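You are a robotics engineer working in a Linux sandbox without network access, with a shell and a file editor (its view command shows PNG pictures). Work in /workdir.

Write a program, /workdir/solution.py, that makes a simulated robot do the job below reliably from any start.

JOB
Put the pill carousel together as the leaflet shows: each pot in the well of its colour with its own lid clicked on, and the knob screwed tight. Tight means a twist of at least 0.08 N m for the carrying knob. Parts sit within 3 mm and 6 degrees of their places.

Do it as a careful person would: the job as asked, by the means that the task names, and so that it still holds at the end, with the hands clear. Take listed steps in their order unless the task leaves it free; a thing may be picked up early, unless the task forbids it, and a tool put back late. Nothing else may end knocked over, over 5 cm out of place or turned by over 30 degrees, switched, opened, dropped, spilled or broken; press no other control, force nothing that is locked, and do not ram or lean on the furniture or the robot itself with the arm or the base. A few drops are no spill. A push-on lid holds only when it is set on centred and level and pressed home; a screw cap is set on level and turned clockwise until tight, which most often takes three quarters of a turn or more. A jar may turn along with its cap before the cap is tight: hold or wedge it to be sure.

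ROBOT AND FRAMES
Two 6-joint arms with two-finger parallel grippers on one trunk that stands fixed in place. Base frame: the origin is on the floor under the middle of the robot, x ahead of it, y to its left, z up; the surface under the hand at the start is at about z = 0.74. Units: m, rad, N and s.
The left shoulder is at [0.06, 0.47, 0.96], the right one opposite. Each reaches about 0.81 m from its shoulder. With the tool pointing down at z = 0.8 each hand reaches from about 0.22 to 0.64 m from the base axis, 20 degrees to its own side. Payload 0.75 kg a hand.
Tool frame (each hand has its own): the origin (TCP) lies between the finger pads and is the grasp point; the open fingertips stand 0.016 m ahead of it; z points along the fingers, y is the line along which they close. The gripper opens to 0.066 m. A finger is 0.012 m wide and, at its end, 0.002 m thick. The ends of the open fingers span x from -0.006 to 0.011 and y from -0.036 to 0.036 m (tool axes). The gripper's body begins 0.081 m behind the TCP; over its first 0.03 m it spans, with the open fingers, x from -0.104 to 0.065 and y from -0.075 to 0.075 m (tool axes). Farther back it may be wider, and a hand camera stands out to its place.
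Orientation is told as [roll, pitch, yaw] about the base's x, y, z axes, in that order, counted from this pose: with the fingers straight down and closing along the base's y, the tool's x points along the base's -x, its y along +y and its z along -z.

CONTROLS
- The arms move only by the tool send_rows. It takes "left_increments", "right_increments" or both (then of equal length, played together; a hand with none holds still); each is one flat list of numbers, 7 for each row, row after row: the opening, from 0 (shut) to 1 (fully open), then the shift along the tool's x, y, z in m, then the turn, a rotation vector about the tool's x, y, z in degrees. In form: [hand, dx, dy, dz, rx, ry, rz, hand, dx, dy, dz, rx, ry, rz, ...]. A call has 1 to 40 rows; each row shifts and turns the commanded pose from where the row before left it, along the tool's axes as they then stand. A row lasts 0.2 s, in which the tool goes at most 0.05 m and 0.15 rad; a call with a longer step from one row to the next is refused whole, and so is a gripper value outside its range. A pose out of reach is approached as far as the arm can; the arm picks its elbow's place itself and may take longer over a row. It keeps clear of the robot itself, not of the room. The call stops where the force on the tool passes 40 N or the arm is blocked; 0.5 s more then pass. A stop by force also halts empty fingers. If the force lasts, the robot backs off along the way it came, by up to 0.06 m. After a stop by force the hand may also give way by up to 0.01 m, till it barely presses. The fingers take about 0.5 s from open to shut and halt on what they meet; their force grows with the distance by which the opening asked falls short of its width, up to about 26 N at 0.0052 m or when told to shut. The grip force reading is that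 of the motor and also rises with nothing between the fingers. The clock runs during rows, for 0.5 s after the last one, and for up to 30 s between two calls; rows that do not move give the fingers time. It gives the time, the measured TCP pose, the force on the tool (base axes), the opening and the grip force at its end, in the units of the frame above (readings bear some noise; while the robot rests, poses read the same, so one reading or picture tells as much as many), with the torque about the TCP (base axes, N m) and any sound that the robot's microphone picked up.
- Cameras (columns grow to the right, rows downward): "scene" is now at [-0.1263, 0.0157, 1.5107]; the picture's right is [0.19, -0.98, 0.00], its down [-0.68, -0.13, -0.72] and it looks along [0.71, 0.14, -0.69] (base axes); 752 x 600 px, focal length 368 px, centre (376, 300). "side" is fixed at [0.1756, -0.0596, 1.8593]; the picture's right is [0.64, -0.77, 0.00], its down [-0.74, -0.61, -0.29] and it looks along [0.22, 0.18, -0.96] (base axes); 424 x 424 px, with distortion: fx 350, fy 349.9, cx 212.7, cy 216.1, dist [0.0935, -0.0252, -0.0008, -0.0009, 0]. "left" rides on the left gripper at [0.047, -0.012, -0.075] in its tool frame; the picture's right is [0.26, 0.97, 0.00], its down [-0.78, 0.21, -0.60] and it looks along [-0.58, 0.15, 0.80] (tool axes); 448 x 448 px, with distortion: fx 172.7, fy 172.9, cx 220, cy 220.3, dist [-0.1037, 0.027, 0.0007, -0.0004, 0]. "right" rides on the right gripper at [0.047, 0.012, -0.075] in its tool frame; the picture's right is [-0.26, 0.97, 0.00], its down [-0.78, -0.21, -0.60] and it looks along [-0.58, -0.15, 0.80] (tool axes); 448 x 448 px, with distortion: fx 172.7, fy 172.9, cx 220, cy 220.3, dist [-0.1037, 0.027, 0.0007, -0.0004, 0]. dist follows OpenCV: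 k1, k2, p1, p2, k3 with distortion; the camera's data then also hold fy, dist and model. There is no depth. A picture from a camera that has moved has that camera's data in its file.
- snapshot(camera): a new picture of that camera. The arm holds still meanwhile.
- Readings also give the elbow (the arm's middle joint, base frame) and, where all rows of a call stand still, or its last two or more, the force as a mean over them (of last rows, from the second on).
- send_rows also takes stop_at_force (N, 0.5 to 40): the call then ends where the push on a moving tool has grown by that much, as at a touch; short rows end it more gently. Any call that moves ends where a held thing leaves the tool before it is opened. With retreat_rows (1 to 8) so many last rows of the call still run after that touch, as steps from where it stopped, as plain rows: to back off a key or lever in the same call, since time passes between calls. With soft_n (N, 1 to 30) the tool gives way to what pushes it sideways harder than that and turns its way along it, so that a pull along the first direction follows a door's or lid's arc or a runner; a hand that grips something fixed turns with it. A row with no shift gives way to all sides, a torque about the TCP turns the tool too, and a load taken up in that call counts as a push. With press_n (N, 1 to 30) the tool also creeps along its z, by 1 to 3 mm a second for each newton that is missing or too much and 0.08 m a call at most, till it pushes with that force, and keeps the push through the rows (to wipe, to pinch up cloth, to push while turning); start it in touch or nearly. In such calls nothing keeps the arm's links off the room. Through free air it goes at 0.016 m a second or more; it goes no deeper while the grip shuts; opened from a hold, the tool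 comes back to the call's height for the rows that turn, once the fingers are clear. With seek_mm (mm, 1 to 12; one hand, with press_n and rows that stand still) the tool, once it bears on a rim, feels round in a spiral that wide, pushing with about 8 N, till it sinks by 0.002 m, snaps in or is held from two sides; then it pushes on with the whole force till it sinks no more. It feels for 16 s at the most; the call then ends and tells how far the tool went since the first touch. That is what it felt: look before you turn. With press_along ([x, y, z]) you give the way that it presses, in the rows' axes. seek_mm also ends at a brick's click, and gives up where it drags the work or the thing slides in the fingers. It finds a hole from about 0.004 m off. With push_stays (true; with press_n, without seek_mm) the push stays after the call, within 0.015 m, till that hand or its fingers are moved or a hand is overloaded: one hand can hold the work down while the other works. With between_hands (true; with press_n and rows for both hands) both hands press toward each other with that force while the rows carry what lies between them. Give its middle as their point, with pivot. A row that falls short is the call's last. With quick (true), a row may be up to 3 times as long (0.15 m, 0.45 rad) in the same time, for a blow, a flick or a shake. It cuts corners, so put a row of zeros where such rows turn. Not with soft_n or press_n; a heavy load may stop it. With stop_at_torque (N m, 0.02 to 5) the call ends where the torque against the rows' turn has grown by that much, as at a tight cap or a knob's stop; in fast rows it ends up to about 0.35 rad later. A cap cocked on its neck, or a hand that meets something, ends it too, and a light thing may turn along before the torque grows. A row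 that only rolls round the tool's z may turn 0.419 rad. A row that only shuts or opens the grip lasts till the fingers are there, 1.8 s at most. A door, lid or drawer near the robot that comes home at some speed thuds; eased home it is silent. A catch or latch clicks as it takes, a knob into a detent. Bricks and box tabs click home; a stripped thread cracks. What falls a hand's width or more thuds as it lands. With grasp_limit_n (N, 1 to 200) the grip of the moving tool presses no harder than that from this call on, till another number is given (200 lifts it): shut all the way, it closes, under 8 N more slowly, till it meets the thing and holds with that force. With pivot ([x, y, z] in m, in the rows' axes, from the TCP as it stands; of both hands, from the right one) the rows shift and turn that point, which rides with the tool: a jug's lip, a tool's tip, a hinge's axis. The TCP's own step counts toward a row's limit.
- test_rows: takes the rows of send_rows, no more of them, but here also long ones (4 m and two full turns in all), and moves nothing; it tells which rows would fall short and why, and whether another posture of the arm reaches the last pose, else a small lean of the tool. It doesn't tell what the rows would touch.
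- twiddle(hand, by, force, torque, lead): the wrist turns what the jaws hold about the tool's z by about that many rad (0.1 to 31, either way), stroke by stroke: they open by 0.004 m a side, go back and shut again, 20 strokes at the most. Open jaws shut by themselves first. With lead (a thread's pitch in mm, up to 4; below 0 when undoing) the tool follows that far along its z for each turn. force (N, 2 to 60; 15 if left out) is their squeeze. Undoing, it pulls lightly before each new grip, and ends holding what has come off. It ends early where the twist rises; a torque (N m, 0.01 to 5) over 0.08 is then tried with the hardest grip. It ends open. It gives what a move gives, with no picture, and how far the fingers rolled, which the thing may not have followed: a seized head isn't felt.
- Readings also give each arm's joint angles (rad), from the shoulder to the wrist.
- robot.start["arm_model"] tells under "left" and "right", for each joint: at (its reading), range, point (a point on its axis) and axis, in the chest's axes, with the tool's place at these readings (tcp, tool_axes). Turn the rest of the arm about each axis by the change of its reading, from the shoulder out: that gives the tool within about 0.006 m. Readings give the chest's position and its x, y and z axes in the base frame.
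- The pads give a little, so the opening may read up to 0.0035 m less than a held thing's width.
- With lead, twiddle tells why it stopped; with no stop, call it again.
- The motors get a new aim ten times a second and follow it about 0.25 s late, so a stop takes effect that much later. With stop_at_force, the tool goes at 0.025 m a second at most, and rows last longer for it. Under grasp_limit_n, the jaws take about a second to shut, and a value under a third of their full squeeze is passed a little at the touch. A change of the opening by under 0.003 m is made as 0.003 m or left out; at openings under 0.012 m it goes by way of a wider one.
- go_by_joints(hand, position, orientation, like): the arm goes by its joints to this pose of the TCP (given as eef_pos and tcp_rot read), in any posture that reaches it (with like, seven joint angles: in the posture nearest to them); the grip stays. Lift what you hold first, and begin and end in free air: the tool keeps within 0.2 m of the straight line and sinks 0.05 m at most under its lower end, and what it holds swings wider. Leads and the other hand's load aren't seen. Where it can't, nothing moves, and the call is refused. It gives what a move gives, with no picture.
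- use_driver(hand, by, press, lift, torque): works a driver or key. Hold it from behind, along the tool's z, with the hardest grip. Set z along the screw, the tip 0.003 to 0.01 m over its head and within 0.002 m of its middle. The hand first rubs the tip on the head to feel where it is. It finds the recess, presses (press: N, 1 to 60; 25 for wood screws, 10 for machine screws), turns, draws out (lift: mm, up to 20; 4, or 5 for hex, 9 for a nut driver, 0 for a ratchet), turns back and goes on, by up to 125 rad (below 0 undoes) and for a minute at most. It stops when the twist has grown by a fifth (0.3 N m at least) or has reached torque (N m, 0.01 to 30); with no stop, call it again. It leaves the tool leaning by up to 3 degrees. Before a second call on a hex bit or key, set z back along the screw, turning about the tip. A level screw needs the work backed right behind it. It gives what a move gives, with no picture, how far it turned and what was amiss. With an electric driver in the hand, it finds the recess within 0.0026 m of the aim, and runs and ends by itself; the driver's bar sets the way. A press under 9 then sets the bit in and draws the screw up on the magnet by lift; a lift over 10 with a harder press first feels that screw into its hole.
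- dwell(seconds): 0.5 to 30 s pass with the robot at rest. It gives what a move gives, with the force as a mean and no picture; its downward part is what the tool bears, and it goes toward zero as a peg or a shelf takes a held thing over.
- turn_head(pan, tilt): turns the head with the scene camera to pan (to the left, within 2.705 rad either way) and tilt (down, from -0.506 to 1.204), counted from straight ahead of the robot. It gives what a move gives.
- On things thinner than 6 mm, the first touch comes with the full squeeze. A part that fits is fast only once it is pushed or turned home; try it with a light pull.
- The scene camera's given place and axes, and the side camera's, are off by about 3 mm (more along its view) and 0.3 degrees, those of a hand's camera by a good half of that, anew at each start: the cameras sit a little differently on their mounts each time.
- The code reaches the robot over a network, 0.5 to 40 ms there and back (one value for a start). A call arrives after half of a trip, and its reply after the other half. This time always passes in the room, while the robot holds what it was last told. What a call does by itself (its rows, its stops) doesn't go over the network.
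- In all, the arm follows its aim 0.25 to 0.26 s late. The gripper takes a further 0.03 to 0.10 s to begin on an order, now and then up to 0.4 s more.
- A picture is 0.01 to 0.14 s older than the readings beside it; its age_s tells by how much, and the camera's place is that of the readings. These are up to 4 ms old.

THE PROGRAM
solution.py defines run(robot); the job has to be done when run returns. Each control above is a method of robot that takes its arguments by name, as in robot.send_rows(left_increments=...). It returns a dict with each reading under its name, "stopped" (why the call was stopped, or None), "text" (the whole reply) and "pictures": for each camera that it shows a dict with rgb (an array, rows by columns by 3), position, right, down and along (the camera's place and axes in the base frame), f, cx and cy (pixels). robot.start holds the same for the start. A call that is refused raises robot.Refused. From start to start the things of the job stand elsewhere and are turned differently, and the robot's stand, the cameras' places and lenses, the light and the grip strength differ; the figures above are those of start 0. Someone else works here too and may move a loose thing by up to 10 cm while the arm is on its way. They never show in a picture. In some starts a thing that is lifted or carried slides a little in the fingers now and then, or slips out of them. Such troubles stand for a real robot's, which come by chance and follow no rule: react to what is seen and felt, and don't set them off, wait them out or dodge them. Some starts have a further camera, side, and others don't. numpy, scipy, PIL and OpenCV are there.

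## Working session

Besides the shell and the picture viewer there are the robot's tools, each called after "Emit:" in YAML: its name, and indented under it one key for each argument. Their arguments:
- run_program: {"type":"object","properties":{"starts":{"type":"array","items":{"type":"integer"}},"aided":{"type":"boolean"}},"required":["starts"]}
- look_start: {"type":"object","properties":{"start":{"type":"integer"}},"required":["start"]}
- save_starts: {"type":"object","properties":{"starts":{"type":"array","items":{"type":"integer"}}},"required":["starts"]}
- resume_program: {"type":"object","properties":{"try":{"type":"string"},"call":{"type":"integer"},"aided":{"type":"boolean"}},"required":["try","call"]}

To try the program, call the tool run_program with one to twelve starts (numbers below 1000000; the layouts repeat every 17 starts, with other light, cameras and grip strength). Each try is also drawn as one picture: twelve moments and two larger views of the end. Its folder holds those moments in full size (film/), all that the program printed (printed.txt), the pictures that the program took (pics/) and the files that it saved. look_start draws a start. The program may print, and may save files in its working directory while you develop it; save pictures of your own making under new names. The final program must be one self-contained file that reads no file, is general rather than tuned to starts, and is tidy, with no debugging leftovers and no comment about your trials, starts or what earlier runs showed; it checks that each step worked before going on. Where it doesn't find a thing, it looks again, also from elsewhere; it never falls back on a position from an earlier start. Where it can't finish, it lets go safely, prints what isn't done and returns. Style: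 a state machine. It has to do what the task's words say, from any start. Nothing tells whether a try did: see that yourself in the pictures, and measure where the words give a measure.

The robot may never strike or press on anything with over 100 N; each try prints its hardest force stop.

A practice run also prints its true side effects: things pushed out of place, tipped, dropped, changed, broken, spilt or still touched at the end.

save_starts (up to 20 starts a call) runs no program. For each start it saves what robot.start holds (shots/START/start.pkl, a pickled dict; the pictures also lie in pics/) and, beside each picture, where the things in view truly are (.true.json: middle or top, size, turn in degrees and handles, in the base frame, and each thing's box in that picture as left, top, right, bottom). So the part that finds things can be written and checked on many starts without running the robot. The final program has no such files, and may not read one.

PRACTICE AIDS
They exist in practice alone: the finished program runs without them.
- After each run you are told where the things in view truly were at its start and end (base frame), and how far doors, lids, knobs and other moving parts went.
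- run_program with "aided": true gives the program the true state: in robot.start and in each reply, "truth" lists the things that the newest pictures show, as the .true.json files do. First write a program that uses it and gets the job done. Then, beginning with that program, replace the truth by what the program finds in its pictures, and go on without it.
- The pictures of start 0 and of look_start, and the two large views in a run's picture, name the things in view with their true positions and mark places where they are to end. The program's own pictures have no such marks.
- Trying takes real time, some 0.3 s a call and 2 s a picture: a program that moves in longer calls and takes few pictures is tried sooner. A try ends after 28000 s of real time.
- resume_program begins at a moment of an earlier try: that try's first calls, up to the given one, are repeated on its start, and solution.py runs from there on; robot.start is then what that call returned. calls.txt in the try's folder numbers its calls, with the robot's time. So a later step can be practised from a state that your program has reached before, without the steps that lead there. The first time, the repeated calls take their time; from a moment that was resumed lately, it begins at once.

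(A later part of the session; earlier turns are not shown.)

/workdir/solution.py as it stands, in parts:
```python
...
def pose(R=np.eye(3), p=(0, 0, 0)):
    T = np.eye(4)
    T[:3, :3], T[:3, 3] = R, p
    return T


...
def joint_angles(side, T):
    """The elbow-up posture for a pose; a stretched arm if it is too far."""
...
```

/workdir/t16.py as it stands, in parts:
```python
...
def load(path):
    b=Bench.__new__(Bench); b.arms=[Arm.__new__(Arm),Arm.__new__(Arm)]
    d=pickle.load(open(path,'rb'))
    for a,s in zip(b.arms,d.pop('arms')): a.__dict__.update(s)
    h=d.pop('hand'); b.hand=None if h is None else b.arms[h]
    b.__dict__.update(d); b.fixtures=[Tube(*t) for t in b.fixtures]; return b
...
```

Emit:
run_program:
  starts: [340000,340001,340002,340003,340004,340005,340006,340007,340008,340009,340010,340011]

```text
start 340000: the program ran to its end; ended at 937 s after 548 calls; force stops 0; side effects: none; picture: runs/024_start340000/film.png
truly, at the start (base frame, m): carousel foot middle [0.572, 0.169, 0.806], turned -93.0 degrees; glide ring middle [0.313, 0.178, 0.744], turned -175.0 degrees; carousel turntable middle [0.529, 0.464, 0.754], turned 25.0 degrees; red pill pot middle [0.611, 0.034, 0.757], turned -143.0 degrees; orange pill pot middle [0.636, -0.197, 0.757], turned 158.0 degrees; yellow pill pot middle [0.548, -0.336, 0.757], turned 40.0 degrees; green pill pot middle [0.467, -0.173, 0.757], turned 159.0 degrees; blue pill pot middle [0.55, -0.103, 0.757], turned -104.0 degrees; purple pill pot middle [0.504, -0.267, 0.757], turned 89.0 degrees; pink pill pot middle [0.388, -0.155, 0.757], turned -149.0 degrees; long column middle [0.419, 0.118, 0.76], turned -154.0 degrees; dose dish middle [0.301, 0.355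, 0.747], turned 174.0 degrees; short column middle [0.362, 0.442, 0.746], turned -116.0 degrees; red pot lid middle [0.296, -0.177, 0.746], turned -99.0 degrees; orange pot lid middle [0.431, 0.206, 0.746], turned 116.0 degrees; yellow pot lid middle [0.471, -0.072, 0.746], turned -162.0 degrees
truly, at the end (base frame, m): carousel foot middle [0.419, 0.108, 0.805], turned -106.0 degrees; glide ring middle [0.419, 0.108, 0.76], turned -168.0 degrees; carousel turntable middle [0.419, 0.108, 0.778], turned -169.0 degrees; red pill pot middle [0.407, 0.173, 0.786], turned 135.0 degrees; orange pill pot middle [0.462, 0.158, 0.786], turned 6.0 degrees; yellow pill pot middle [0.485, 0.105, 0.786], turned -161.0 degrees; green pill pot middle [0.459, 0.054, 0.786], turned -91.0 degrees; blue pill pot middle [0.402, 0.044, 0.786], turned -62.0 degrees; purple pill pot middle [0.359, 0.081, 0.786], turned 91.0 degrees; pink pill pot middle [0.361, 0.139, 0.786], turned 144.0 degrees; long column middle [0.419, 0.108, 0.812], turned -152.0 degrees; dose dish middle [0.419, 0.108, 0.839], turned 155.0 degrees; short column middle [0.419, 0.108, 0.852], turned -151.0 degrees; red pot lid middle [0.407, 0.173, 0.801], turned 96.0 degrees; orange pot lid middle [0.462, 0.158, 0.801], turned 30.0 degrees; yellow pot lid middle [0.485, 0.105, 0.801], turned -28.0 degrees
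The carousel is put together: every lid clicked, and the knob took 0.32 N m.

start 340001: the program ran to its end; ended at 833 s after 492 calls; force stops 0; side effects: none; picture: runs/024_start340001/film.png
truly, at the start (base frame, m): carousel foot middle [0.531, 0.031, 0.806], turned 19.0 degrees; glide ring middle [0.319, 0.056, 0.744], turned 123.0 degrees; carousel turntable middle [0.518, 0.302, 0.754], turned 19.0 degrees; red pill pot middle [0.55, -0.172, 0.757], turned -87.0 degrees; orange pill pot middle [0.622, -0.188, 0.757], turned 5.0 degrees; yellow pill pot middle [0.333, -0.421, 0.757], turned 102.0 degrees; green pill pot middle [0.343, -0.06, 0.757], turned 58.0 degrees; blue pill pot middle [0.652, -0.331, 0.757], turned -30.0 degrees; purple pill pot middle [0.573, -0.373, 0.757], turned -67.0 degrees; pink pill pot middle [0.489, -0.239, 0.757], turned 47.0 degrees; long column middle [0.344, 0.145, 0.76], turned -91.0 degrees; dose dish middle [0.298, 0.228, 0.747], turned -86.0 degrees; short column middle [0.331, 0.412, 0.746], turned -78.0 degrees; red pot lid middle [0.309, -0.283, 0.746], turned -82.0 degrees; orange pot lid middle [0.411, -0.272, 0.746], turned -65.0 degrees; yellow pot lid middle [0.325, -0.161, 0.746], turned 67.0 degrees
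truly, at the end (base frame, m): carousel foot middle [0.453, 0.087, 0.805], turned 20.0 degrees; glide ring middle [0.454, 0.086, 0.76], turned 88.0 degrees; carousel turntable middle [0.453, 0.087, 0.778], turned -170.0 degrees; red pill pot middle [0.442, 0.152, 0.786], turned 167.0 degrees; orange pill pot middle [0.497, 0.137, 0.786], turned -122.0 degrees; yellow pill pot middle [0.519, 0.083, 0.786], turned -50.0 degrees; green pill pot middle [0.493, 0.033, 0.786], turned -109.0 degrees; blue pill pot middle [0.435, 0.023, 0.786], turned 48.0 degrees; purple pill pot middle [0.392, 0.062, 0.786], turned -56.0 degrees; pink pill pot middle [0.395, 0.119, 0.786], turned -9.0 degrees; long column middle [0.453, 0.086, 0.812], turned -92.0 degrees; dose dish middle [0.453, 0.087, 0.839], turned -82.0 degrees; short column middle [0.453, 0.087, 0.852], turned -107.0 degrees; red pot lid middle [0.442, 0.152, 0.801], turned 129.0 degrees; orange pot lid middle [0.497, 0.137, 0.801], turned 101.0 degrees; yellow pot lid middle [0.519, 0.083, 0.801], turned -128.0 degrees
The carousel is put together: every lid clicked, and the knob took 0.32 N m.

start 340002: the program ran to its end; ended at 874 s after 521 calls; force stops 0; side effects: none; picture: runs/024_start340002/film.png
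truly, at the start (base frame, m): carousel foot middle [0.512, -0.037, 0.806], turned 180.0 degrees; glide ring middle [0.42, 0.099, 0.744], turned 5.0 degrees; carousel turntable middle [0.532, 0.261, 0.754], turned -91.0 degrees; red pill pot middle [0.491, -0.222, 0.757], turned -14.0 degrees; orange pill pot middle [0.664, -0.186, 0.757], turned 102.0 degrees; yellow pill pot middle [0.661, -0.397, 0.757], turned -132.0 degrees; green pill pot middle [0.455, -0.512, 0.757], turned -145.0 degrees; blue pill pot middle [0.611, -0.464, 0.757], turned 88.0 degrees; purple pill pot middle [0.357, -0.431, 0.757], turned 145.0 degrees; pink pill pot middle [0.56, -0.165, 0.757], turned 17.0 degrees; long column middle [0.548, 0.081, 0.76], turned 151.0 degrees; dose dish middle [0.343, 0.239, 0.747], turned -108.0 degrees; short column middle [0.467, 0.415, 0.746], turned 80.0 degrees; red pot lid middle [0.31, -0.251, 0.746], turned -67.0 degrees; orange pot lid middle [0.644, -0.285, 0.746], turned 27.0 degrees; yellow pot lid middle [0.381, -0.097, 0.746], turned 5.0 degrees
truly, at the end (base frame, m): carousel foot middle [0.415, 0.057, 0.805], turned -171.0 degrees; glide ring middle [0.416, 0.057, 0.76], turned -17.0 degrees; carousel turntable middle [0.415, 0.057, 0.778], turned -173.0 degrees; red pill pot middle [0.407, 0.122, 0.786], turned -123.0 degrees; orange pill pot middle [0.461, 0.104, 0.786], turned -25.0 degrees; yellow pill pot middle [0.481, 0.05, 0.786], turned 32.0 degrees; green pill pot middle [0.452, 0.001, 0.786], turned -12.0 degrees; blue pill pot middle [0.395, -0.006, 0.786], turned 159.0 degrees; purple pill pot middle [0.353, 0.034, 0.786], turned 148.0 degrees; pink pill pot middle [0.358, 0.091, 0.786], turned -43.0 degrees; long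 column middle [0.415, 0.057, 0.812], turned -169.0 degrees; dose dish middle [0.415, 0.056, 0.839], turned -120.0 degrees; short column middle [0.415, 0.057, 0.852], turned 36.0 degrees; red pot lid middle [0.407, 0.122, 0.801], turned 143.0 degrees; orange pot lid middle [0.461, 0.104, 0.801], turned -113.0 degrees; yellow pot lid middle [0.481, 0.05, 0.801], turned 107.0 degrees
The carousel is put together: every lid clicked, and the knob took 0.46 N m.

start 340003: the program ran to its end; ended at 926 s after 565 calls; force stops 0; side effects: none; picture: runs/024_start340003/film.png
truly, at the start (base frame, m): carousel foot middle [0.491, -0.096, 0.806], turned -91.0 degrees; glide ring middle [0.36, 0.035, 0.744], turned 176.0 degrees; carousel turntable middle [0.543, 0.2, 0.754], turned 113.0 degrees; red pill pot middle [0.631, -0.09, 0.757], turned -173.0 degrees; orange pill pot middle [0.443, -0.361, 0.757], turned 173.0 degrees; yellow pill pot middle [0.402, -0.29, 0.757], turned -83.0 degrees; green pill pot middle [0.523, -0.403, 0.757], turned 100.0 degrees; blue pill pot middle [0.521, -0.22, 0.757], turned 17.0 degrees; purple pill pot middle [0.599, -0.228, 0.757], turned -98.0 degrees; pink pill pot middle [0.482, -0.541, 0.757], turned -94.0 degrees; long column middle [0.362, -0.093, 0.76], turned -67.0 degrees; dose dish middle [0.368, 0.123, 0.747], turned -90.0 degrees; short column middle [0.279, 0.34, 0.746], turned 12.0 degrees; red pot lid middle [0.371, -0.544, 0.746], turned -172.0 degrees; orange pot lid middle [0.404, -0.438, 0.746], turned -172.0 degrees; yellow pot lid middle [0.289, -0.188, 0.746], turned 104.0 degrees
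truly, at the end (base frame, m): carousel foot middle [0.374, 0.042, 0.805], turned -86.0 degrees; glide ring middle [0.374, 0.042, 0.76], turned 127.0 degrees; carousel turntable middle [0.374, 0.042, 0.778], turned -177.0 degrees; red pill pot middle [0.371, 0.108, 0.786], turned 67.0 degrees; orange pill pot middle [0.424, 0.086, 0.786], turned 14.0 degrees; yellow pill pot middle [0.439, 0.03, 0.786], turned 61.0 degrees; green pill pot middle [0.405, -0.016, 0.786], turned -151.0 degrees; blue pill pot middle [0.348, -0.019, 0.786], turned 56.0 degrees; purple pill pot middle [0.31, 0.025, 0.786], turned -111.0 degrees; pink pill pot middle [0.32, 0.081, 0.786], turned -122.0 degrees; long column middle [0.374, 0.042, 0.812], turned -69.0 degrees; dose dish middle [0.374, 0.042, 0.839], turned -104.0 degrees; short column middle [0.374, 0.042, 0.852], turned -18.0 degrees; red pot lid middle [0.371, 0.108, 0.801], turned 139.0 degrees; orange pot lid middle [0.424, 0.086, 0.801], turned 15.0 degrees; yellow pot lid middle [0.439, 0.03, 0.801], turned -169.0 degrees
Setback: the dish is not where it was
The carousel is put together: every lid clicked, and the knob took 0.35 N m.

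start 340004: the program ran to its end; ended at 765 s after 466 calls; force stops 0; side effects: none; picture: runs/024_start340004/film.png
truly, at the start (base frame, m): carousel foot middle [0.436, 0.04, 0.806], turned -97.0 degrees; glide ring middle [0.575, -0.016, 0.744], turned -162.0 degrees; carousel turntable middle [0.494, 0.267, 0.754], turned -177.0 degrees; red pill pot middle [0.492, -0.22, 0.757], turned -5.0 degrees; orange pill pot middle [0.443, -0.13, 0.757], turned 34.0 degrees; yellow pill pot middle [0.651, -0.251, 0.757], turned -89.0 degrees; green pill pot middle [0.365, -0.524, 0.757], turned 67.0 degrees; blue pill pot middle [0.541, -0.344, 0.757], turned -102.0 degrees; purple pill pot middle [0.373, -0.228, 0.757], turned -93.0 degrees; pink pill pot middle [0.543, -0.101, 0.757], turned 86.0 degrees; long column middle [0.231, 0.078, 0.76], turned -40.0 degrees; dose dish middle [0.259, 0.195, 0.747], turned -21.0 degrees; short column middle [0.322, 0.303, 0.746], turned 108.0 degrees; red pot lid middle [0.268, -0.362, 0.746], turned 33.0 degrees; orange pot lid middle [0.363, -0.152, 0.746], turned 80.0 degrees; yellow pot lid middle [0.423, -0.317, 0.746], turned -166.0 degrees
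truly, at the end (base frame, m): carousel foot middle [0.435, 0.041, 0.805], turned -97.0 degrees; glide ring middle [0.435, 0.041, 0.76], turned 169.0 degrees; carousel turntable middle [0.435, 0.041, 0.778], turned -174.0 degrees; red pill pot middle [0.429, 0.107, 0.786], turned -119.0 degrees; orange pill pot middle [0.483, 0.087, 0.786], turned -144.0 degrees; yellow pill pot middle [0.501, 0.033, 0.786], turned 63.0 degrees; green pill pot middle [0.471, -0.015, 0.786], turned -156.0 degrees; blue pill pot middle [0.413, -0.021, 0.786], turned -48.0 degrees; purple pill pot middle [0.372, 0.021, 0.786], turned -114.0 degrees; pink pill pot middle [0.38, 0.078, 0.786], turned 15.0 degrees; long column middle [0.435, 0.041, 0.812], turned 48.0 degrees; dose dish middle [0.435, 0.041, 0.839], turned -33.0 degrees; short column middle [0.435, 0.041, 0.852], turned 93.0 degrees; red pot lid middle [0.429, 0.107, 0.801], turned -149.0 degrees; orange pot lid middle [0.483, 0.087, 0.801], turned -128.0 degrees; yellow pot lid middle [0.501, 0.033, 0.801], turned 18.0 degrees
Setback: the green pot is not where it was
Setback: the long column has moved
The carousel is put together: every lid clicked, and the knob took 0.44 N m.

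start 340005: the program ran to its end; ended at 1193 s after 855 calls; force stops 0; side effects: none; picture: runs/024_start340005/film.png
truly, at the start (base frame, m): carousel foot middle [0.483, 0.183, 0.806], turned -97.0 degrees; glide ring middle [0.35, 0.296, 0.744], turned -87.0 degrees; carousel turntable middle [0.556, 0.421, 0.754], turned -64.0 degrees; red pill pot middle [0.699, -0.105, 0.757], turned 23.0 degrees; orange pill pot middle [0.523, 0.034, 0.757], turned -94.0 degrees; yellow pill pot middle [0.598, -0.163, 0.757], turned -60.0 degrees; green pill pot middle [0.495, -0.236, 0.757], turned -13.0 degrees; blue pill pot middle [0.681, -0.245, 0.757], turned -64.0 degrees; purple pill pot middle [0.523, -0.044, 0.757], turned 94.0 degrees; pink pill pot middle [0.645, 0.184, 0.757], turned 75.0 degrees; long column middle [0.352, 0.072, 0.76], turned -94.0 degrees; dose dish middle [0.352, 0.376, 0.747], turned -5.0 degrees; short column middle [0.284, 0.369, 0.746], turned -9.0 degrees; red pot lid middle [0.34, -0.152, 0.746], turned -94.0 degrees; orange pot lid middle [0.589, -0.064, 0.746], turned 9.0 degrees; yellow pot lid middle [0.453, -0.152, 0.746], turned -33.0 degrees
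truly, at the end (base frame, m): carousel foot middle [0.404, 0.12, 0.805], turned -108.0 degrees; glide ring middle [0.404, 0.121, 0.76], turned -94.0 degrees; carousel turntable middle [0.404, 0.12, 0.778], turned -169.0 degrees; red pill pot middle [0.391, 0.185, 0.786], turned -76.0 degrees; orange pill pot middle [0.448, 0.17, 0.786], turned 175.0 degrees; yellow pill pot middle [0.471, 0.118, 0.786], turned 93.0 degrees; green pill pot middle [0.444, 0.067, 0.786], turned 86.0 degrees; blue pill pot middle [0.387, 0.056, 0.786], turned -9.0 degrees; purple pill pot middle [0.343, 0.094, 0.786], turned 89.0 degrees; pink pill pot middle [0.346, 0.151, 0.786], turned 89.0 degrees; long column middle [0.404, 0.12, 0.812], turned -81.0 degrees; dose dish middle [0.404, 0.12, 0.839], turned -32.0 degrees; short column middle [0.278, 0.224, 0.746], turned -29.0 degrees; red pot lid middle [0.391, 0.185, 0.801], turned 104.0 degrees; orange pot lid middle [0.448, 0.17, 0.801], turned -161.0 degrees; yellow pot lid middle [0.471, 0.118, 0.801], turned 116.0 degrees
Setback: the dish did not get to its place
Setback: the dish did not get to its place
Setback: the dish did not get to its place
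Setback: the dish did not get to its place
Setback: the dish did not get to its place
Setback: the short column did not get to its place
Setback: the short column did not get to its place
Setback: the short column did not get to its place
Setback: the short column did not get to its place
Setback: the short column did not get to its place
Setback: the short column did not get to its place
Setback: the short column did not get to its place
Setback: the short column did not get to its place
Setback: the short column did not get to its place
Not done: short column, knob

start 340006: the program ran to its end; ended at 977 s after 582 calls; force stops 0; side effects: none; picture: runs/024_start340006/film.png
truly, at the start (base frame, m): carousel foot middle [0.507, 0.134, 0.806], turned 89.0 degrees; glide ring middle [0.345, 0.146, 0.744], turned -81.0 degrees; carousel turntable middle [0.505, 0.364, 0.754], turned 11.0 degrees; red pill pot middle [0.563, -0.014, 0.757], turned 155.0 degrees; orange pill pot middle [0.635, -0.132, 0.757], turned 170.0 degrees; yellow pill pot middle [0.533, -0.252, 0.757], turned 51.0 degrees; green pill pot middle [0.617, -0.27, 0.757], turned 40.0 degrees; blue pill pot middle [0.455, -0.427, 0.757], turned -105.0 degrees; purple pill pot middle [0.311, -0.185, 0.757], turned 123.0 degrees; pink pill pot middle [0.563, -0.177, 0.757], turned -16.0 degrees; long column middle [0.328, 0.058, 0.76], turned -18.0 degrees; dose dish middle [0.305, 0.253, 0.747], turned -126.0 degrees; short column middle [0.299, 0.375, 0.746], turned 100.0 degrees; red pot lid middle [0.621, -0.411, 0.746], turned -21.0 degrees; orange pot lid middle [0.328, -0.294, 0.746], turned -177.0 degrees; yellow pot lid middle [0.397, -0.002, 0.746],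 turned -116.0 degrees
truly, at the end (base frame, m): carousel foot middle [0.468, 0.122, 0.805], turned 87.0 degrees; glide ring middle [0.469, 0.122, 0.76], turned -81.0 degrees; carousel turntable middle [0.468, 0.121, 0.778], turned -170.0 degrees; red pill pot middle [0.456, 0.187, 0.786], turned 30.0 degrees; orange pill pot middle [0.512, 0.171, 0.786], turned 11.0 degrees; yellow pill pot middle [0.534, 0.118, 0.786], turned -161.0 degrees; green pill pot middle [0.507, 0.067, 0.786], turned 161.0 degrees; blue pill pot middle [0.45, 0.057, 0.786], turned -66.0 degrees; purple pill pot middle [0.406, 0.096, 0.786], turned 63.0 degrees; pink pill pot middle [0.409, 0.154, 0.786], turned -77.0 degrees; long column middle [0.468, 0.121, 0.812], turned -1.0 degrees; dose dish middle [0.468, 0.121, 0.839], turned -122.0 degrees; short column middle [0.468, 0.121, 0.852], turned 82.0 degrees; red pot lid middle [0.456, 0.187, 0.801], turned -107.0 degrees; orange pot lid middle [0.512, 0.171, 0.801], turned 47.0 degrees; yellow pot lid middle [0.534, 0.118, 0.801], turned 0.0 degrees
Setback: the green lid is not where it was
The carousel is put together: every lid clicked, and the knob took 0.37 N m.

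start 340007: the program ran to its end; ended at 805 s after 486 calls; force stops 0; side effects: none; picture: runs/024_start340007/film.png
truly, at the start (base frame, m): carousel foot middle [0.44, 0.035, 0.806], turned -179.0 degrees; glide ring middle [0.471, 0.204, 0.744], turned -146.0 degrees; carousel turntable middle [0.433, 0.373, 0.754], turned -1.0 degrees; red pill pot middle [0.597, -0.011, 0.757], turned -84.0 degrees; orange pill pot middle [0.471, -0.104, 0.757], turned -57.0 degrees; yellow pill pot middle [0.393, -0.492, 0.757], turned 3.0 degrees; green pill pot middle [0.398, -0.231, 0.757], turned 101.0 degrees; blue pill pot middle [0.42, -0.397, 0.757], turned -175.0 degrees; purple pill pot middle [0.415, -0.328, 0.757], turned -92.0 degrees; pink pill pot middle [0.569, -0.085, 0.757], turned -54.0 degrees; long column middle [0.302, -0.071, 0.76], turned 148.0 degrees; dose dish middle [0.576, 0.163, 0.747], turned 62.0 degrees; short column middle [0.295, 0.345, 0.746], turned -162.0 degrees; red pot lid middle [0.262, -0.297, 0.746], turned 180.0 degrees; orange pot lid middle [0.386, -0.114, 0.746], turned -100.0 degrees; yellow pot lid middle [0.26, 0.162, 0.746], turned 12.0 degrees
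truly, at the end (base frame, m): carousel foot middle [0.438, 0.041, 0.805], turned 179.0 degrees; glide ring middle [0.438, 0.041, 0.76], turned -171.0 degrees; carousel turntable middle [0.438, 0.041, 0.778], turned -176.0 degrees; red pill pot middle [0.433, 0.107, 0.786], turned 153.0 degrees; orange pill pot middle [0.487, 0.085, 0.786], turned 108.0 degrees; yellow pill pot middle [0.504, 0.031, 0.786], turned -178.0 degrees; green pill pot middle [0.472, -0.017, 0.786], turned -172.0 degrees; blue pill pot middle [0.413, -0.02, 0.786], turned -119.0 degrees; purple pill pot middle [0.374, 0.022, 0.786], turned -132.0 degrees; pink pill pot middle [0.384, 0.079, 0.786], turned -124.0 degrees; long column middle [0.437, 0.041, 0.812], turned 164.0 degrees; dose dish middle [0.437, 0.041, 0.839], turned 41.0 degrees; short column middle [0.438, 0.041, 0.852], turned 160.0 degrees; red pot lid middle [0.433, 0.107, 0.801], turned -6.0 degrees; orange pot lid middle [0.487, 0.085, 0.801], turned 50.0 degrees; yellow pot lid middle [0.504, 0.031, 0.801], turned -48.0 degrees
The carousel is put together: every lid clicked, and the knob took 0.38 N m.

start 340008: the program ran to its end; ended at 962 s after 563 calls; force stops 0; side effects: none; picture: runs/024_start340008/film.png
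truly, at the start (base frame, m): carousel foot middle [0.54, -0.03, 0.806], turned -90.0 degrees; glide ring middle [0.398, 0.124, 0.744], turned -26.0 degrees; carousel turntable middle [0.563, 0.319, 0.754], turned 23.0 degrees; red pill pot middle [0.547, 0.137, 0.757], turned 161.0 degrees; orange pill pot middle [0.435, -0.526, 0.757], turned -175.0 degrees; yellow pill pot middle [0.595, -0.343, 0.757], turned -95.0 degrees; green pill pot middle [0.513, -0.35, 0.757], turned -77.0 degrees; blue pill pot middle [0.661, -0.094, 0.757], turned 96.0 degrees; purple pill pot middle [0.712, -0.354, 0.757], turned 22.0 degrees; pink pill pot middle [0.679, -0.275, 0.757], turned 113.0 degrees; long column middle [0.408, 0.002, 0.76], turned -109.0 degrees; dose dish middle [0.362, 0.211, 0.747], turned 176.0 degrees; short column middle [0.404, 0.34, 0.746], turned -12.0 degrees; red pot lid middle [0.723, -0.434, 0.746], turned -136.0 degrees; orange pot lid middle [0.471, -0.453, 0.746], turned -177.0 degrees; yellow pot lid middle [0.391, -0.247, 0.746], turned -86.0 degrees
truly, at the end (base frame, m): carousel foot middle [0.433, 0.085, 0.805], turned 103.0 degrees; glide ring middle [0.433, 0.084, 0.76], turned 145.0 degrees; carousel turntable middle [0.433, 0.084, 0.778], turned 10.0 degrees; red pill pot middle [0.444, 0.019, 0.786], turned -115.0 degrees; orange pill pot middle [0.389, 0.035, 0.786], turned -108.0 degrees; yellow pill pot middle [0.367, 0.088, 0.786], turned -103.0 degrees; green pill pot middle [0.394, 0.139, 0.786], turned -154.0 degrees; blue pill pot middle [0.451, 0.148, 0.786], turned -7.0 degrees; purple pill pot middle [0.495, 0.109, 0.786], turned -160.0 degrees; pink pill pot middle [0.491, 0.052, 0.786], turned -109.0 degrees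; long column middle [0.434, 0.085, 0.812], turned 78.0 degrees; dose dish middle [0.433, 0.085, 0.839], turned -9.0 degrees; short column middle [0.434, 0.085, 0.852], turned 143.0 degrees; red pot lid middle [0.444, 0.019, 0.801], turned -40.0 degrees; orange pot lid middle [0.389, 0.035, 0.801], turned -160.0 degrees; yellow pot lid middle [0.367, 0.088, 0.801], turned -156.0 degrees
The carousel is put together: every lid clicked, and the knob took 0.55 N m.

start 340009: the program ran to its end; ended at 848 s after 529 calls; force stops 0; side effects: none; picture: runs/024_start340009/film.png
truly, at the start (base frame, m): carousel foot middle [0.487, 0.081, 0.806], turned 180.0 degrees; glide ring middle [0.332, 0.089, 0.744], turned 49.0 degrees; carousel turntable middle [0.521, 0.376, 0.754], turned -117.0 degrees; red pill pot middle [0.336, -0.146, 0.757], turned 145.0 degrees; orange pill pot middle [0.545, -0.054, 0.757], turned 95.0 degrees; yellow pill pot middle [0.571, -0.149, 0.757], turned -53.0 degrees; green pill pot middle [0.315, -0.443, 0.757], turned 167.0 degrees; blue pill pot middle [0.65, -0.372, 0.757], turned -29.0 degrees; purple pill pot middle [0.578, -0.369, 0.757], turned -89.0 degrees; pink pill pot middle [0.424, -0.118, 0.757], turned 43.0 degrees; long column middle [0.302, 0.212, 0.76], turned 58.0 degrees; dose dish middle [0.319, 0.321, 0.747], turned 65.0 degrees; short column middle [0.29, 0.39, 0.746], turned 73.0 degrees; red pot lid middle [0.463, -0.45, 0.746], turned 131.0 degrees; orange pot lid middle [0.5, -0.171, 0.746], turned -96.0 degrees; yellow pot lid middle [0.3, -0.05, 0.746], turned -19.0 degrees
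truly, at the end (base frame, m): carousel foot middle [0.449, 0.082, 0.805], turned 176.0 degrees; glide ring middle [0.449, 0.083, 0.76], turned 18.0 degrees; carousel turntable middle [0.449, 0.083, 0.778], turned -176.0 degrees; red pill pot middle [0.444, 0.149, 0.786], turned 14.0 degrees; orange pill pot middle [0.497, 0.127, 0.786], turned -77.0 degrees; yellow pill pot middle [0.515, 0.073, 0.786], turned 89.0 degrees; green pill pot middle [0.482, 0.025, 0.786], turned -101.0 degrees; blue pill pot middle [0.425, 0.021, 0.786], turned 27.0 degrees; purple pill pot middle [0.385, 0.064, 0.786], turned -80.0 degrees; pink pill pot middle [0.395, 0.12, 0.786], turned -34.0 degrees; long column middle [0.449, 0.082, 0.812], turned 60.0 degrees; dose dish middle [0.449, 0.082, 0.839], turned 49.0 degrees; short column middle [0.449, 0.082, 0.852], turned 46.0 degrees; red pot lid middle [0.444, 0.149, 0.801], turned 11.0 degrees; orange pot lid middle [0.497, 0.127, 0.801], turned 93.0 degrees; yellow pot lid middle [0.515, 0.073, 0.801], turned -143.0 degrees
Setback: the orange pot has moved
The carousel is put together: every lid clicked, and the knob took 0.32 N m.

start 340010: the program ran to its end; ended at 1029 s after 618 calls; force stops 0; side effects: none; picture: runs/024_start340010/film.png
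truly, at the start (base frame, m): carousel foot middle [0.477, 0.137, 0.806], turned 178.0 degrees; glide ring middle [0.294, 0.105, 0.744], turned 11.0 degrees; carousel turntable middle [0.436, 0.376, 0.754], turned -4.0 degrees; red pill pot middle [0.507, -0.01, 0.757], turned 90.0 degrees; orange pill pot middle [0.46, -0.347, 0.757], turned 42.0 degrees; yellow pill pot middle [0.361, -0.268, 0.757], turned 168.0 degrees; green pill pot middle [0.355, -0.343, 0.757], turned -95.0 degrees; blue pill pot middle [0.554, -0.107, 0.757], turned -179.0 degrees; purple pill pot middle [0.62, -0.346, 0.757], turned -115.0 degrees; pink pill pot middle [0.443, -0.155, 0.757], turned -122.0 degrees; long column middle [0.292, 0.231, 0.76], turned 4.0 degrees; dose dish middle [0.28, 0.371, 0.747], turned -108.0 degrees; short column middle [0.365, 0.143, 0.746], turned 1.0 degrees; red pot lid middle [0.249, -0.431, 0.746], turned -111.0 degrees; orange pot lid middle [0.561, -0.253, 0.746], turned -137.0 degrees; yellow pot lid middle [0.256, -0.067, 0.746], turned -56.0 degrees
truly, at the end (base frame, m): carousel foot middle [0.454, 0.119, 0.805], turned 158.0 degrees; glide ring middle [0.455, 0.119, 0.76], turned 8.0 degrees; carousel turntable middle [0.454, 0.119, 0.778], turned -176.0 degrees; red pill pot middle [0.449, 0.185, 0.786], turned -41.0 degrees; orange pill pot middle [0.503, 0.164, 0.786], turned -85.0 degrees; yellow pill pot middle [0.519, 0.108, 0.786], turned -21.0 degrees; green pill pot middle [0.487, 0.061, 0.786], turned -37.0 degrees; blue pill pot middle [0.429, 0.058, 0.786], turned -149.0 degrees; purple pill pot middle [0.39, 0.1, 0.786], turned -107.0 degrees; pink pill pot middle [0.399, 0.156, 0.786], turned 143.0 degrees; long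 column middle [0.454, 0.118, 0.812], turned -9.0 degrees; dose dish middle [0.454, 0.119, 0.839], turned -141.0 degrees; short column middle [0.454, 0.119, 0.852], turned -35.0 degrees; red pot lid middle [0.449, 0.185, 0.801], turned 108.0 degrees; orange pot lid middle [0.503, 0.164, 0.801], turned 62.0 degrees; yellow pot lid middle [0.519, 0.108, 0.801], turned 0.0 degrees
Setback: the red pot is not where it was
The carousel is put together: every lid clicked, and the knob took 0.31 N m.

start 340011: the program ran to its end; ended at 862 s after 528 calls; force stops 0; side effects: none; picture: runs/024_start340011/film.png
truly, at the start (base frame, m): carousel foot middle [0.504, -0.039, 0.806], turned -90.0 degrees; glide ring middle [0.358, 0.028, 0.744], turned -154.0 degrees; carousel turntable middle [0.538, 0.222, 0.754], turned -58.0 degrees; red pill pot middle [0.638, -0.321, 0.757], turned 75.0 degrees; orange pill pot middle [0.397, -0.199, 0.757], turned 105.0 degrees; yellow pill pot middle [0.623, -0.118, 0.757], turned -87.0 degrees; green pill pot middle [0.557, -0.316, 0.757], turned -176.0 degrees; blue pill pot middle [0.523, -0.183, 0.757], turned -87.0 degrees; purple pill pot middle [0.491, -0.259, 0.757], turned 69.0 degrees; pink pill pot middle [0.575, -0.434, 0.757], turned -143.0 degrees; long column middle [0.31, 0.359, 0.76], turned 41.0 degrees; dose dish middle [0.344, 0.171, 0.747], turned -59.0 degrees; short column middle [0.494, 0.444, 0.746], turned -14.0 degrees; red pot lid middle [0.287, -0.457, 0.746], turned 4.0 degrees; orange pot lid middle [0.543, -0.543, 0.746], turned 140.0 degrees; yellow pot lid middle [0.66, -0.247, 0.746], turned -24.0 degrees
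truly, at the end (base frame, m): carousel foot middle [0.401, 0.062, 0.805], turned -105.0 degrees; glide ring middle [0.401, 0.062, 0.76], turned 158.0 degrees; carousel turntable middle [0.401, 0.062, 0.778], turned 180.0 degrees; red pill pot middle [0.401, 0.128, 0.786], turned -35.0 degrees; orange pill pot middle [0.453, 0.103, 0.786], turned -75.0 degrees; yellow pill pot middle [0.465, 0.047, 0.786], turned 70.0 degrees; green pill pot middle [0.429, 0.002, 0.786], turned -76.0 degrees; blue pill pot middle [0.371, 0.003, 0.786], turned -57.0 degrees; purple pill pot middle [0.336, 0.048, 0.786], turned 59.0 degrees; pink pill pot middle [0.349, 0.103, 0.786], turned 174.0 degrees; long column middle [0.401, 0.062, 0.812], turned 16.0 degrees; dose dish middle [0.401, 0.062, 0.839], turned -72.0 degrees; short column middle [0.401, 0.062, 0.852], turned -66.0 degrees; red pot lid middle [0.401, 0.128, 0.801], turned -125.0 degrees; orange pot lid middle [0.453, 0.103, 0.801], turned 21.0 degrees; yellow pot lid middle [0.465, 0.047, 0.801], turned 125.0 degrees
The carousel is put together: every lid clicked, and the knob took 0.29 N m.
```

```bash
cd /workdir && cp solution.py sol_024.py && cp -r src src_024; ls runs/024_start340005 runs/024_start340005/pics | head -30; ls runs/024_start340005/pics | wc -l; ls runs/024_start340005/pics | tail -70 | tr '\n' ' '
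```

```text
runs/024_start340005:
calls.txt
film
film.png
pics
printed.txt
solution.py

runs/024_start340005/pics:
000_left.json
000_left.png
000_right.json
000_right.png
000_scene.json
000_scene.png
000_side.json
000_side.png
008_scene.json
008_scene.png
011_left.json
011_left.png
013_left.json
013_left.png
016_left.json
016_left.png
018_left.json
018_left.png
021_left.json
021_left.png
025_right.json
380
736_left.json 736_left.png 738_left.json 738_left.png 745_left.json 745_left.png 746_scene.json 746_scene.png 748_left.json 748_left.png 756_left.json 756_left.png 764_left.json 764_left.png 770_scene.json 770_scene.png 772_left.json 772_left.png 780_left.json 780_left.png 786_scene.json 786_scene.png 788_left.json 788_left.png 795_left.json 795_left.png 800_scene.json 800_scene.png 802_left.json 802_left.png 810_left.json 810_left.png 811_scene.json 811_scene.png 813_left.json 813_left.png 819_scene.json 819_scene.png 821_left.json 821_left.png 827_scene.json 827_scene.png 829_left.json 829_left.png 836_left.json 836_left.png 841_scene.json 841_scene.png 843_left.json 843_left.png 851_left.json 851_left.png 852_scene.json 852_scene.png 854_left.json 854_left.png 862_left.json 862_left.png 868_scene.json 868_scene.png 870_left.json 870_left.png 876_scene.json 876_scene.png 878_left.json 878_left.png 886_left.json 886_left.png 893_left.json 893_left.png 
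```

View /workdir/runs/024_start340005/film.png

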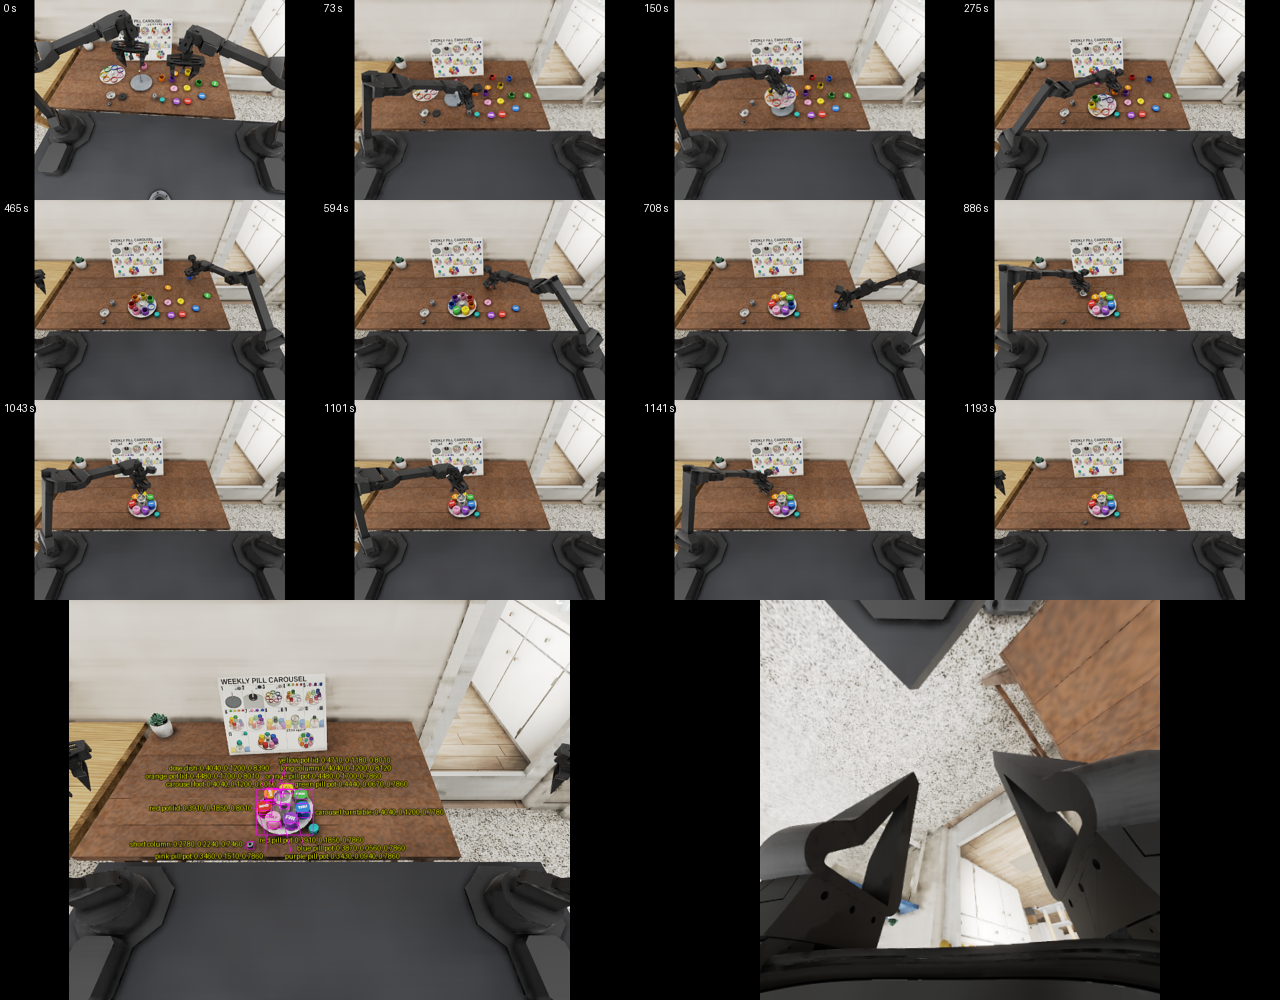

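```bash
cd /workdir && python3 - <<'EOF'
import glob,json,cv2,numpy as np
import solution as s
fs=sorted(glob.glob('runs/024_start340005/pics/*_left.json'))
fs=[f for f in fs if int(f.split('/')[-1][:3])>=560]
ims=[]
st=json.load(open('runs/024_start340005/pics/000_left.json'))
print(st.keys())
for f in fs:
    j=json.load(open(f)); n=f.split('/')[-1][:3]
    R=np.column_stack([j['right'],j['down'],j['along']])
    Rm=np.column_stack([[0.26,0.97,0],[-0.78,0.21,-0.6],[-0.58,0.15,0.8]])
    u,_,v=np.linalg.svd(R@Rm.T); Rt=u@v
    T=s.pose(Rt,np.array(j['position'])-Rt@np.array([0.047,-0.012,-0.075]))
    print(n,np.round(T[:3,3],4),np.round(s.joint_angles('left',T),3))
    im=cv2.imread(f.replace('.json','.png')); cv2.putText(im,n,(5,25),0,0.9,(0,255,255),2); ims.append(im)
pick=ims[:24]
rows=[np.hstack([cv2.resize(i,(300,300)) for i in pick[k:k+6]]) for k in range(0,24,6)]
cv2.imwrite('pics/f5.png',np.vstack(rows))
EOF
sed -n '560,640p' runs/024_start340005/calls.txt | tr '\n' ';'
```

```text
dict_keys(['position', 'right', 'down', 'along', 'f', 'cx', 'cy', 'fy', 'dist', 'model', 'age_s'])
560 [0.406  0.1158 0.9075] [-0.79   0.464  1.431 -0.02   1.131 -0.02 ]
568 [0.4041 0.1154 0.9061] [-0.791  0.464  1.435 -0.025  1.132 -0.026]
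576 [0.4015 0.1125 0.9072] [-0.801  0.461  1.437 -0.02   1.128 -0.041]
584 [0.405  0.1163 0.9041] [-0.791  0.468  1.435 -0.02   1.13  -0.025]
592 [0.4058 0.1172 0.9041] [-0.789  0.467  1.437 -0.018  1.128 -0.025]
599 [0.5117 0.2688 0.7835] [-0.412  0.66   1.546 -0.023  0.826 -0.032]
606 [0.5146 0.2644 0.8033] [-0.419  0.583  1.628 -0.02   0.713 -0.023]
619 [0.5185 0.2669 0.7828] [-0.412  0.631  1.621 -0.021  0.673 -0.033]
622 [0.408  0.1139 0.9073] [-0.791  0.412  1.53  -0.018  0.981 -0.026]
630 [0.4081 0.1161 0.9079] [-0.787  0.406  1.538 -0.019  0.979 -0.034]
638 [0.4066 0.1156 0.909 ] [-0.792  0.399  1.545 -0.013  0.973 -0.028]
646 [0.4049 0.1122 0.9099] [-0.799  0.402  1.538 -0.013  0.977 -0.036]
654 [0.4071 0.1158 0.9094] [-0.789  0.401  1.54  -0.02   0.979 -0.024]
662 [0.4062 0.1145 0.9073] [-0.794  0.405  1.541 -0.013  0.974 -0.034]
671 [0.4048 0.1152 0.9061] [-0.794  0.403  1.547 -0.017  0.973 -0.032]
679 [0.4055 0.1147 0.9088] [-0.793  0.4    1.544 -0.018  0.975 -0.025]
687 [0.4061 0.1141 0.9066] [-0.794  0.407  1.54  -0.017  0.976 -0.03 ]
695 [0.4092 0.1126 0.9106] [-0.793  0.408  1.525 -0.012  0.981 -0.03 ]
703 [0.4048 0.1158 0.9058] [-0.793  0.403  1.55  -0.018  0.971 -0.037]
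711 [0.4064 0.1141 0.9067] [-0.795  0.407  1.54  -0.011  0.974 -0.034]
718 [0.4059 0.1145 0.9083] [-0.793  0.401  1.545 -0.019  0.97  -0.027]
726 [0.4053 0.1139 0.9039] [-0.795  0.41   1.544 -0.017  0.97  -0.031]
736 [0.4097 0.1088 0.9079] [-0.798  0.421  1.513 -0.011  0.98  -0.033]
738 [0.2901 0.3608 0.7957] [-0.434  0.115  2.476 -0.023  0.532 -0.025]
745 [0.2905 0.3628 0.7811] [-0.429  0.174  2.475 -0.017  0.486 -0.043]
748 [0.4074 0.1145 0.9091] [-0.792  0.545  1.285 -0.012  1.311 -0.028]
756 [0.4035 0.1129 0.9007] [-0.799  0.551  1.302 -0.014  1.292 -0.036]
764 [0.4055 0.1143 0.9048] [-0.794  0.549  1.293 -0.015  1.305 -0.03 ]
772 [0.4057 0.1131 0.9032] [-0.796  0.546  1.303 -0.015  1.286 -0.025]
780 [0.4074 0.1123 0.9046] [-0.795  0.556  1.281 -0.012  1.306 -0.029]
788 [0.4058 0.113  0.903 ] [-0.794  0.554  1.29  -0.019  1.301 -0.025]
795 [0.512  0.2456 0.783 ] [-0.457  0.745  1.377 -0.011  1.012 -0.033]
802 [0.5158 0.241  0.8011] [-0.46   0.613  1.581 -0.021  0.721 -0.019]
810 [0.5191 0.2401 0.7822] [-0.461  0.665  1.557 -0.013  0.705 -0.03 ]
813 [0.4102 0.1122 0.9098] [-0.79   0.415  1.515 -0.017  0.989 -0.026]
821 [0.4059 0.1126 0.9099] [-0.795  0.408  1.526 -0.02   0.991 -0.028]
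829 [0.4061 0.1138 0.9048] [-0.794  0.414  1.535 -0.016  0.979 -0.024]
836 [0.5132 0.2455 0.7862] [-0.456  0.634  1.601 -0.016  0.687 -0.035]
843 [0.5152 0.2411 0.802 ] [-0.462  0.608  1.587 -0.016  0.717 -0.032]
851 [0.519  0.244  0.7836] [-0.452  0.654  1.573 -0.021  0.694 -0.019]
854 [0.4103 0.1106 0.9095] [-0.792  0.42   1.509 -0.019  0.992 -0.028]
862 [0.4084 0.1122 0.9085] [-0.792  0.413  1.524 -0.021  0.982 -0.024]
870 [0.4089 0.112  0.9093] [-0.792  0.413  1.522 -0.02   0.984 -0.023]
878 [0.4092 0.111  0.9084] [-0.791  0.414  1.524 -0.025  0.976 -0.022]
886 [0.4104 0.1108 0.9109] [-0.791  0.416  1.51  -0.02   0.991 -0.029]
893 [0.2846 0.2193 0.787 ] [-0.855  0.251  2.331  0.075  0.335 -0.281]
560 860.0 s send_rows;561 861.4 s send_rows;562 862.7 s send_rows;563 867.4 s send_rows;564 867.4 s snapshot;565 872.6 s send_rows;566 872.6 s snapshot;567 874.2 s send_rows;568 875.1 s send_rows;569 876.0 s send_rows;570 876.9 s send_rows;571 877.9 s send_rows;572 879.2 s send_rows;573 880.1 s send_rows;574 881.0 s send_rows;575 881.9 s send_rows;576 882.8 s send_rows;577 884.2 s send_rows;578 885.5 s send_rows;579 885.5 s snapshot;580 885.6 s snapshot;581 889.9 s send_rows;582 890.0 s snapshot;583 891.2 s send_rows;584 892.2 s send_rows;585 893.1 s send_rows;586 894.0 s send_rows;587 894.9 s send_rows;588 896.8 s send_rows;589 898.3 s send_rows;590 898.3 s snapshot;591 899.6 s send_rows;592 900.5 s send_rows;593 901.4 s send_rows;594 902.3 s send_rows;595 903.2 s send_rows;596 905.2 s send_rows;597 906.7 s send_rows;598 906.7 s snapshot;599 908.0 s send_rows;600 908.9 s send_rows;601 909.8 s send_rows;602 910.7 s send_rows;603 911.6 s send_rows;604 913.5 s send_rows;605 915.1 s send_rows;606 915.1 s snapshot;607 916.6 s send_rows;608 917.5 s send_rows;609 918.4 s send_rows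;610 919.3 s send_rows;611 920.2 s send_rows;612 922.1 s send_rows;613 923.7 s send_rows;614 923.7 s snapshot;615 925.0 s send_rows;616 925.9 s send_rows;617 926.9 s send_rows;618 927.8 s send_rows;619 928.7 s send_rows;620 930.6 s send_rows;621 932.1 s send_rows;622 932.1 s snapshot;623 933.4 s send_rows;624 934.3 s send_rows;625 935.2 s send_rows;626 936.1 s send_rows;627 937.0 s send_rows;628 937.0 s snapshot;629 938.5 s send_rows;630 938.5 s snapshot;631 939.8 s send_rows;632 940.7 s send_rows;633 941.6 s send_rows;634 942.5 s send_rows;635 943.4 s send_rows;636 945.4 s send_rows;637 946.9 s send_rows;638 946.9 s snapshot;639 948.2 s send_rows;640 949.1 s send_rows;
```

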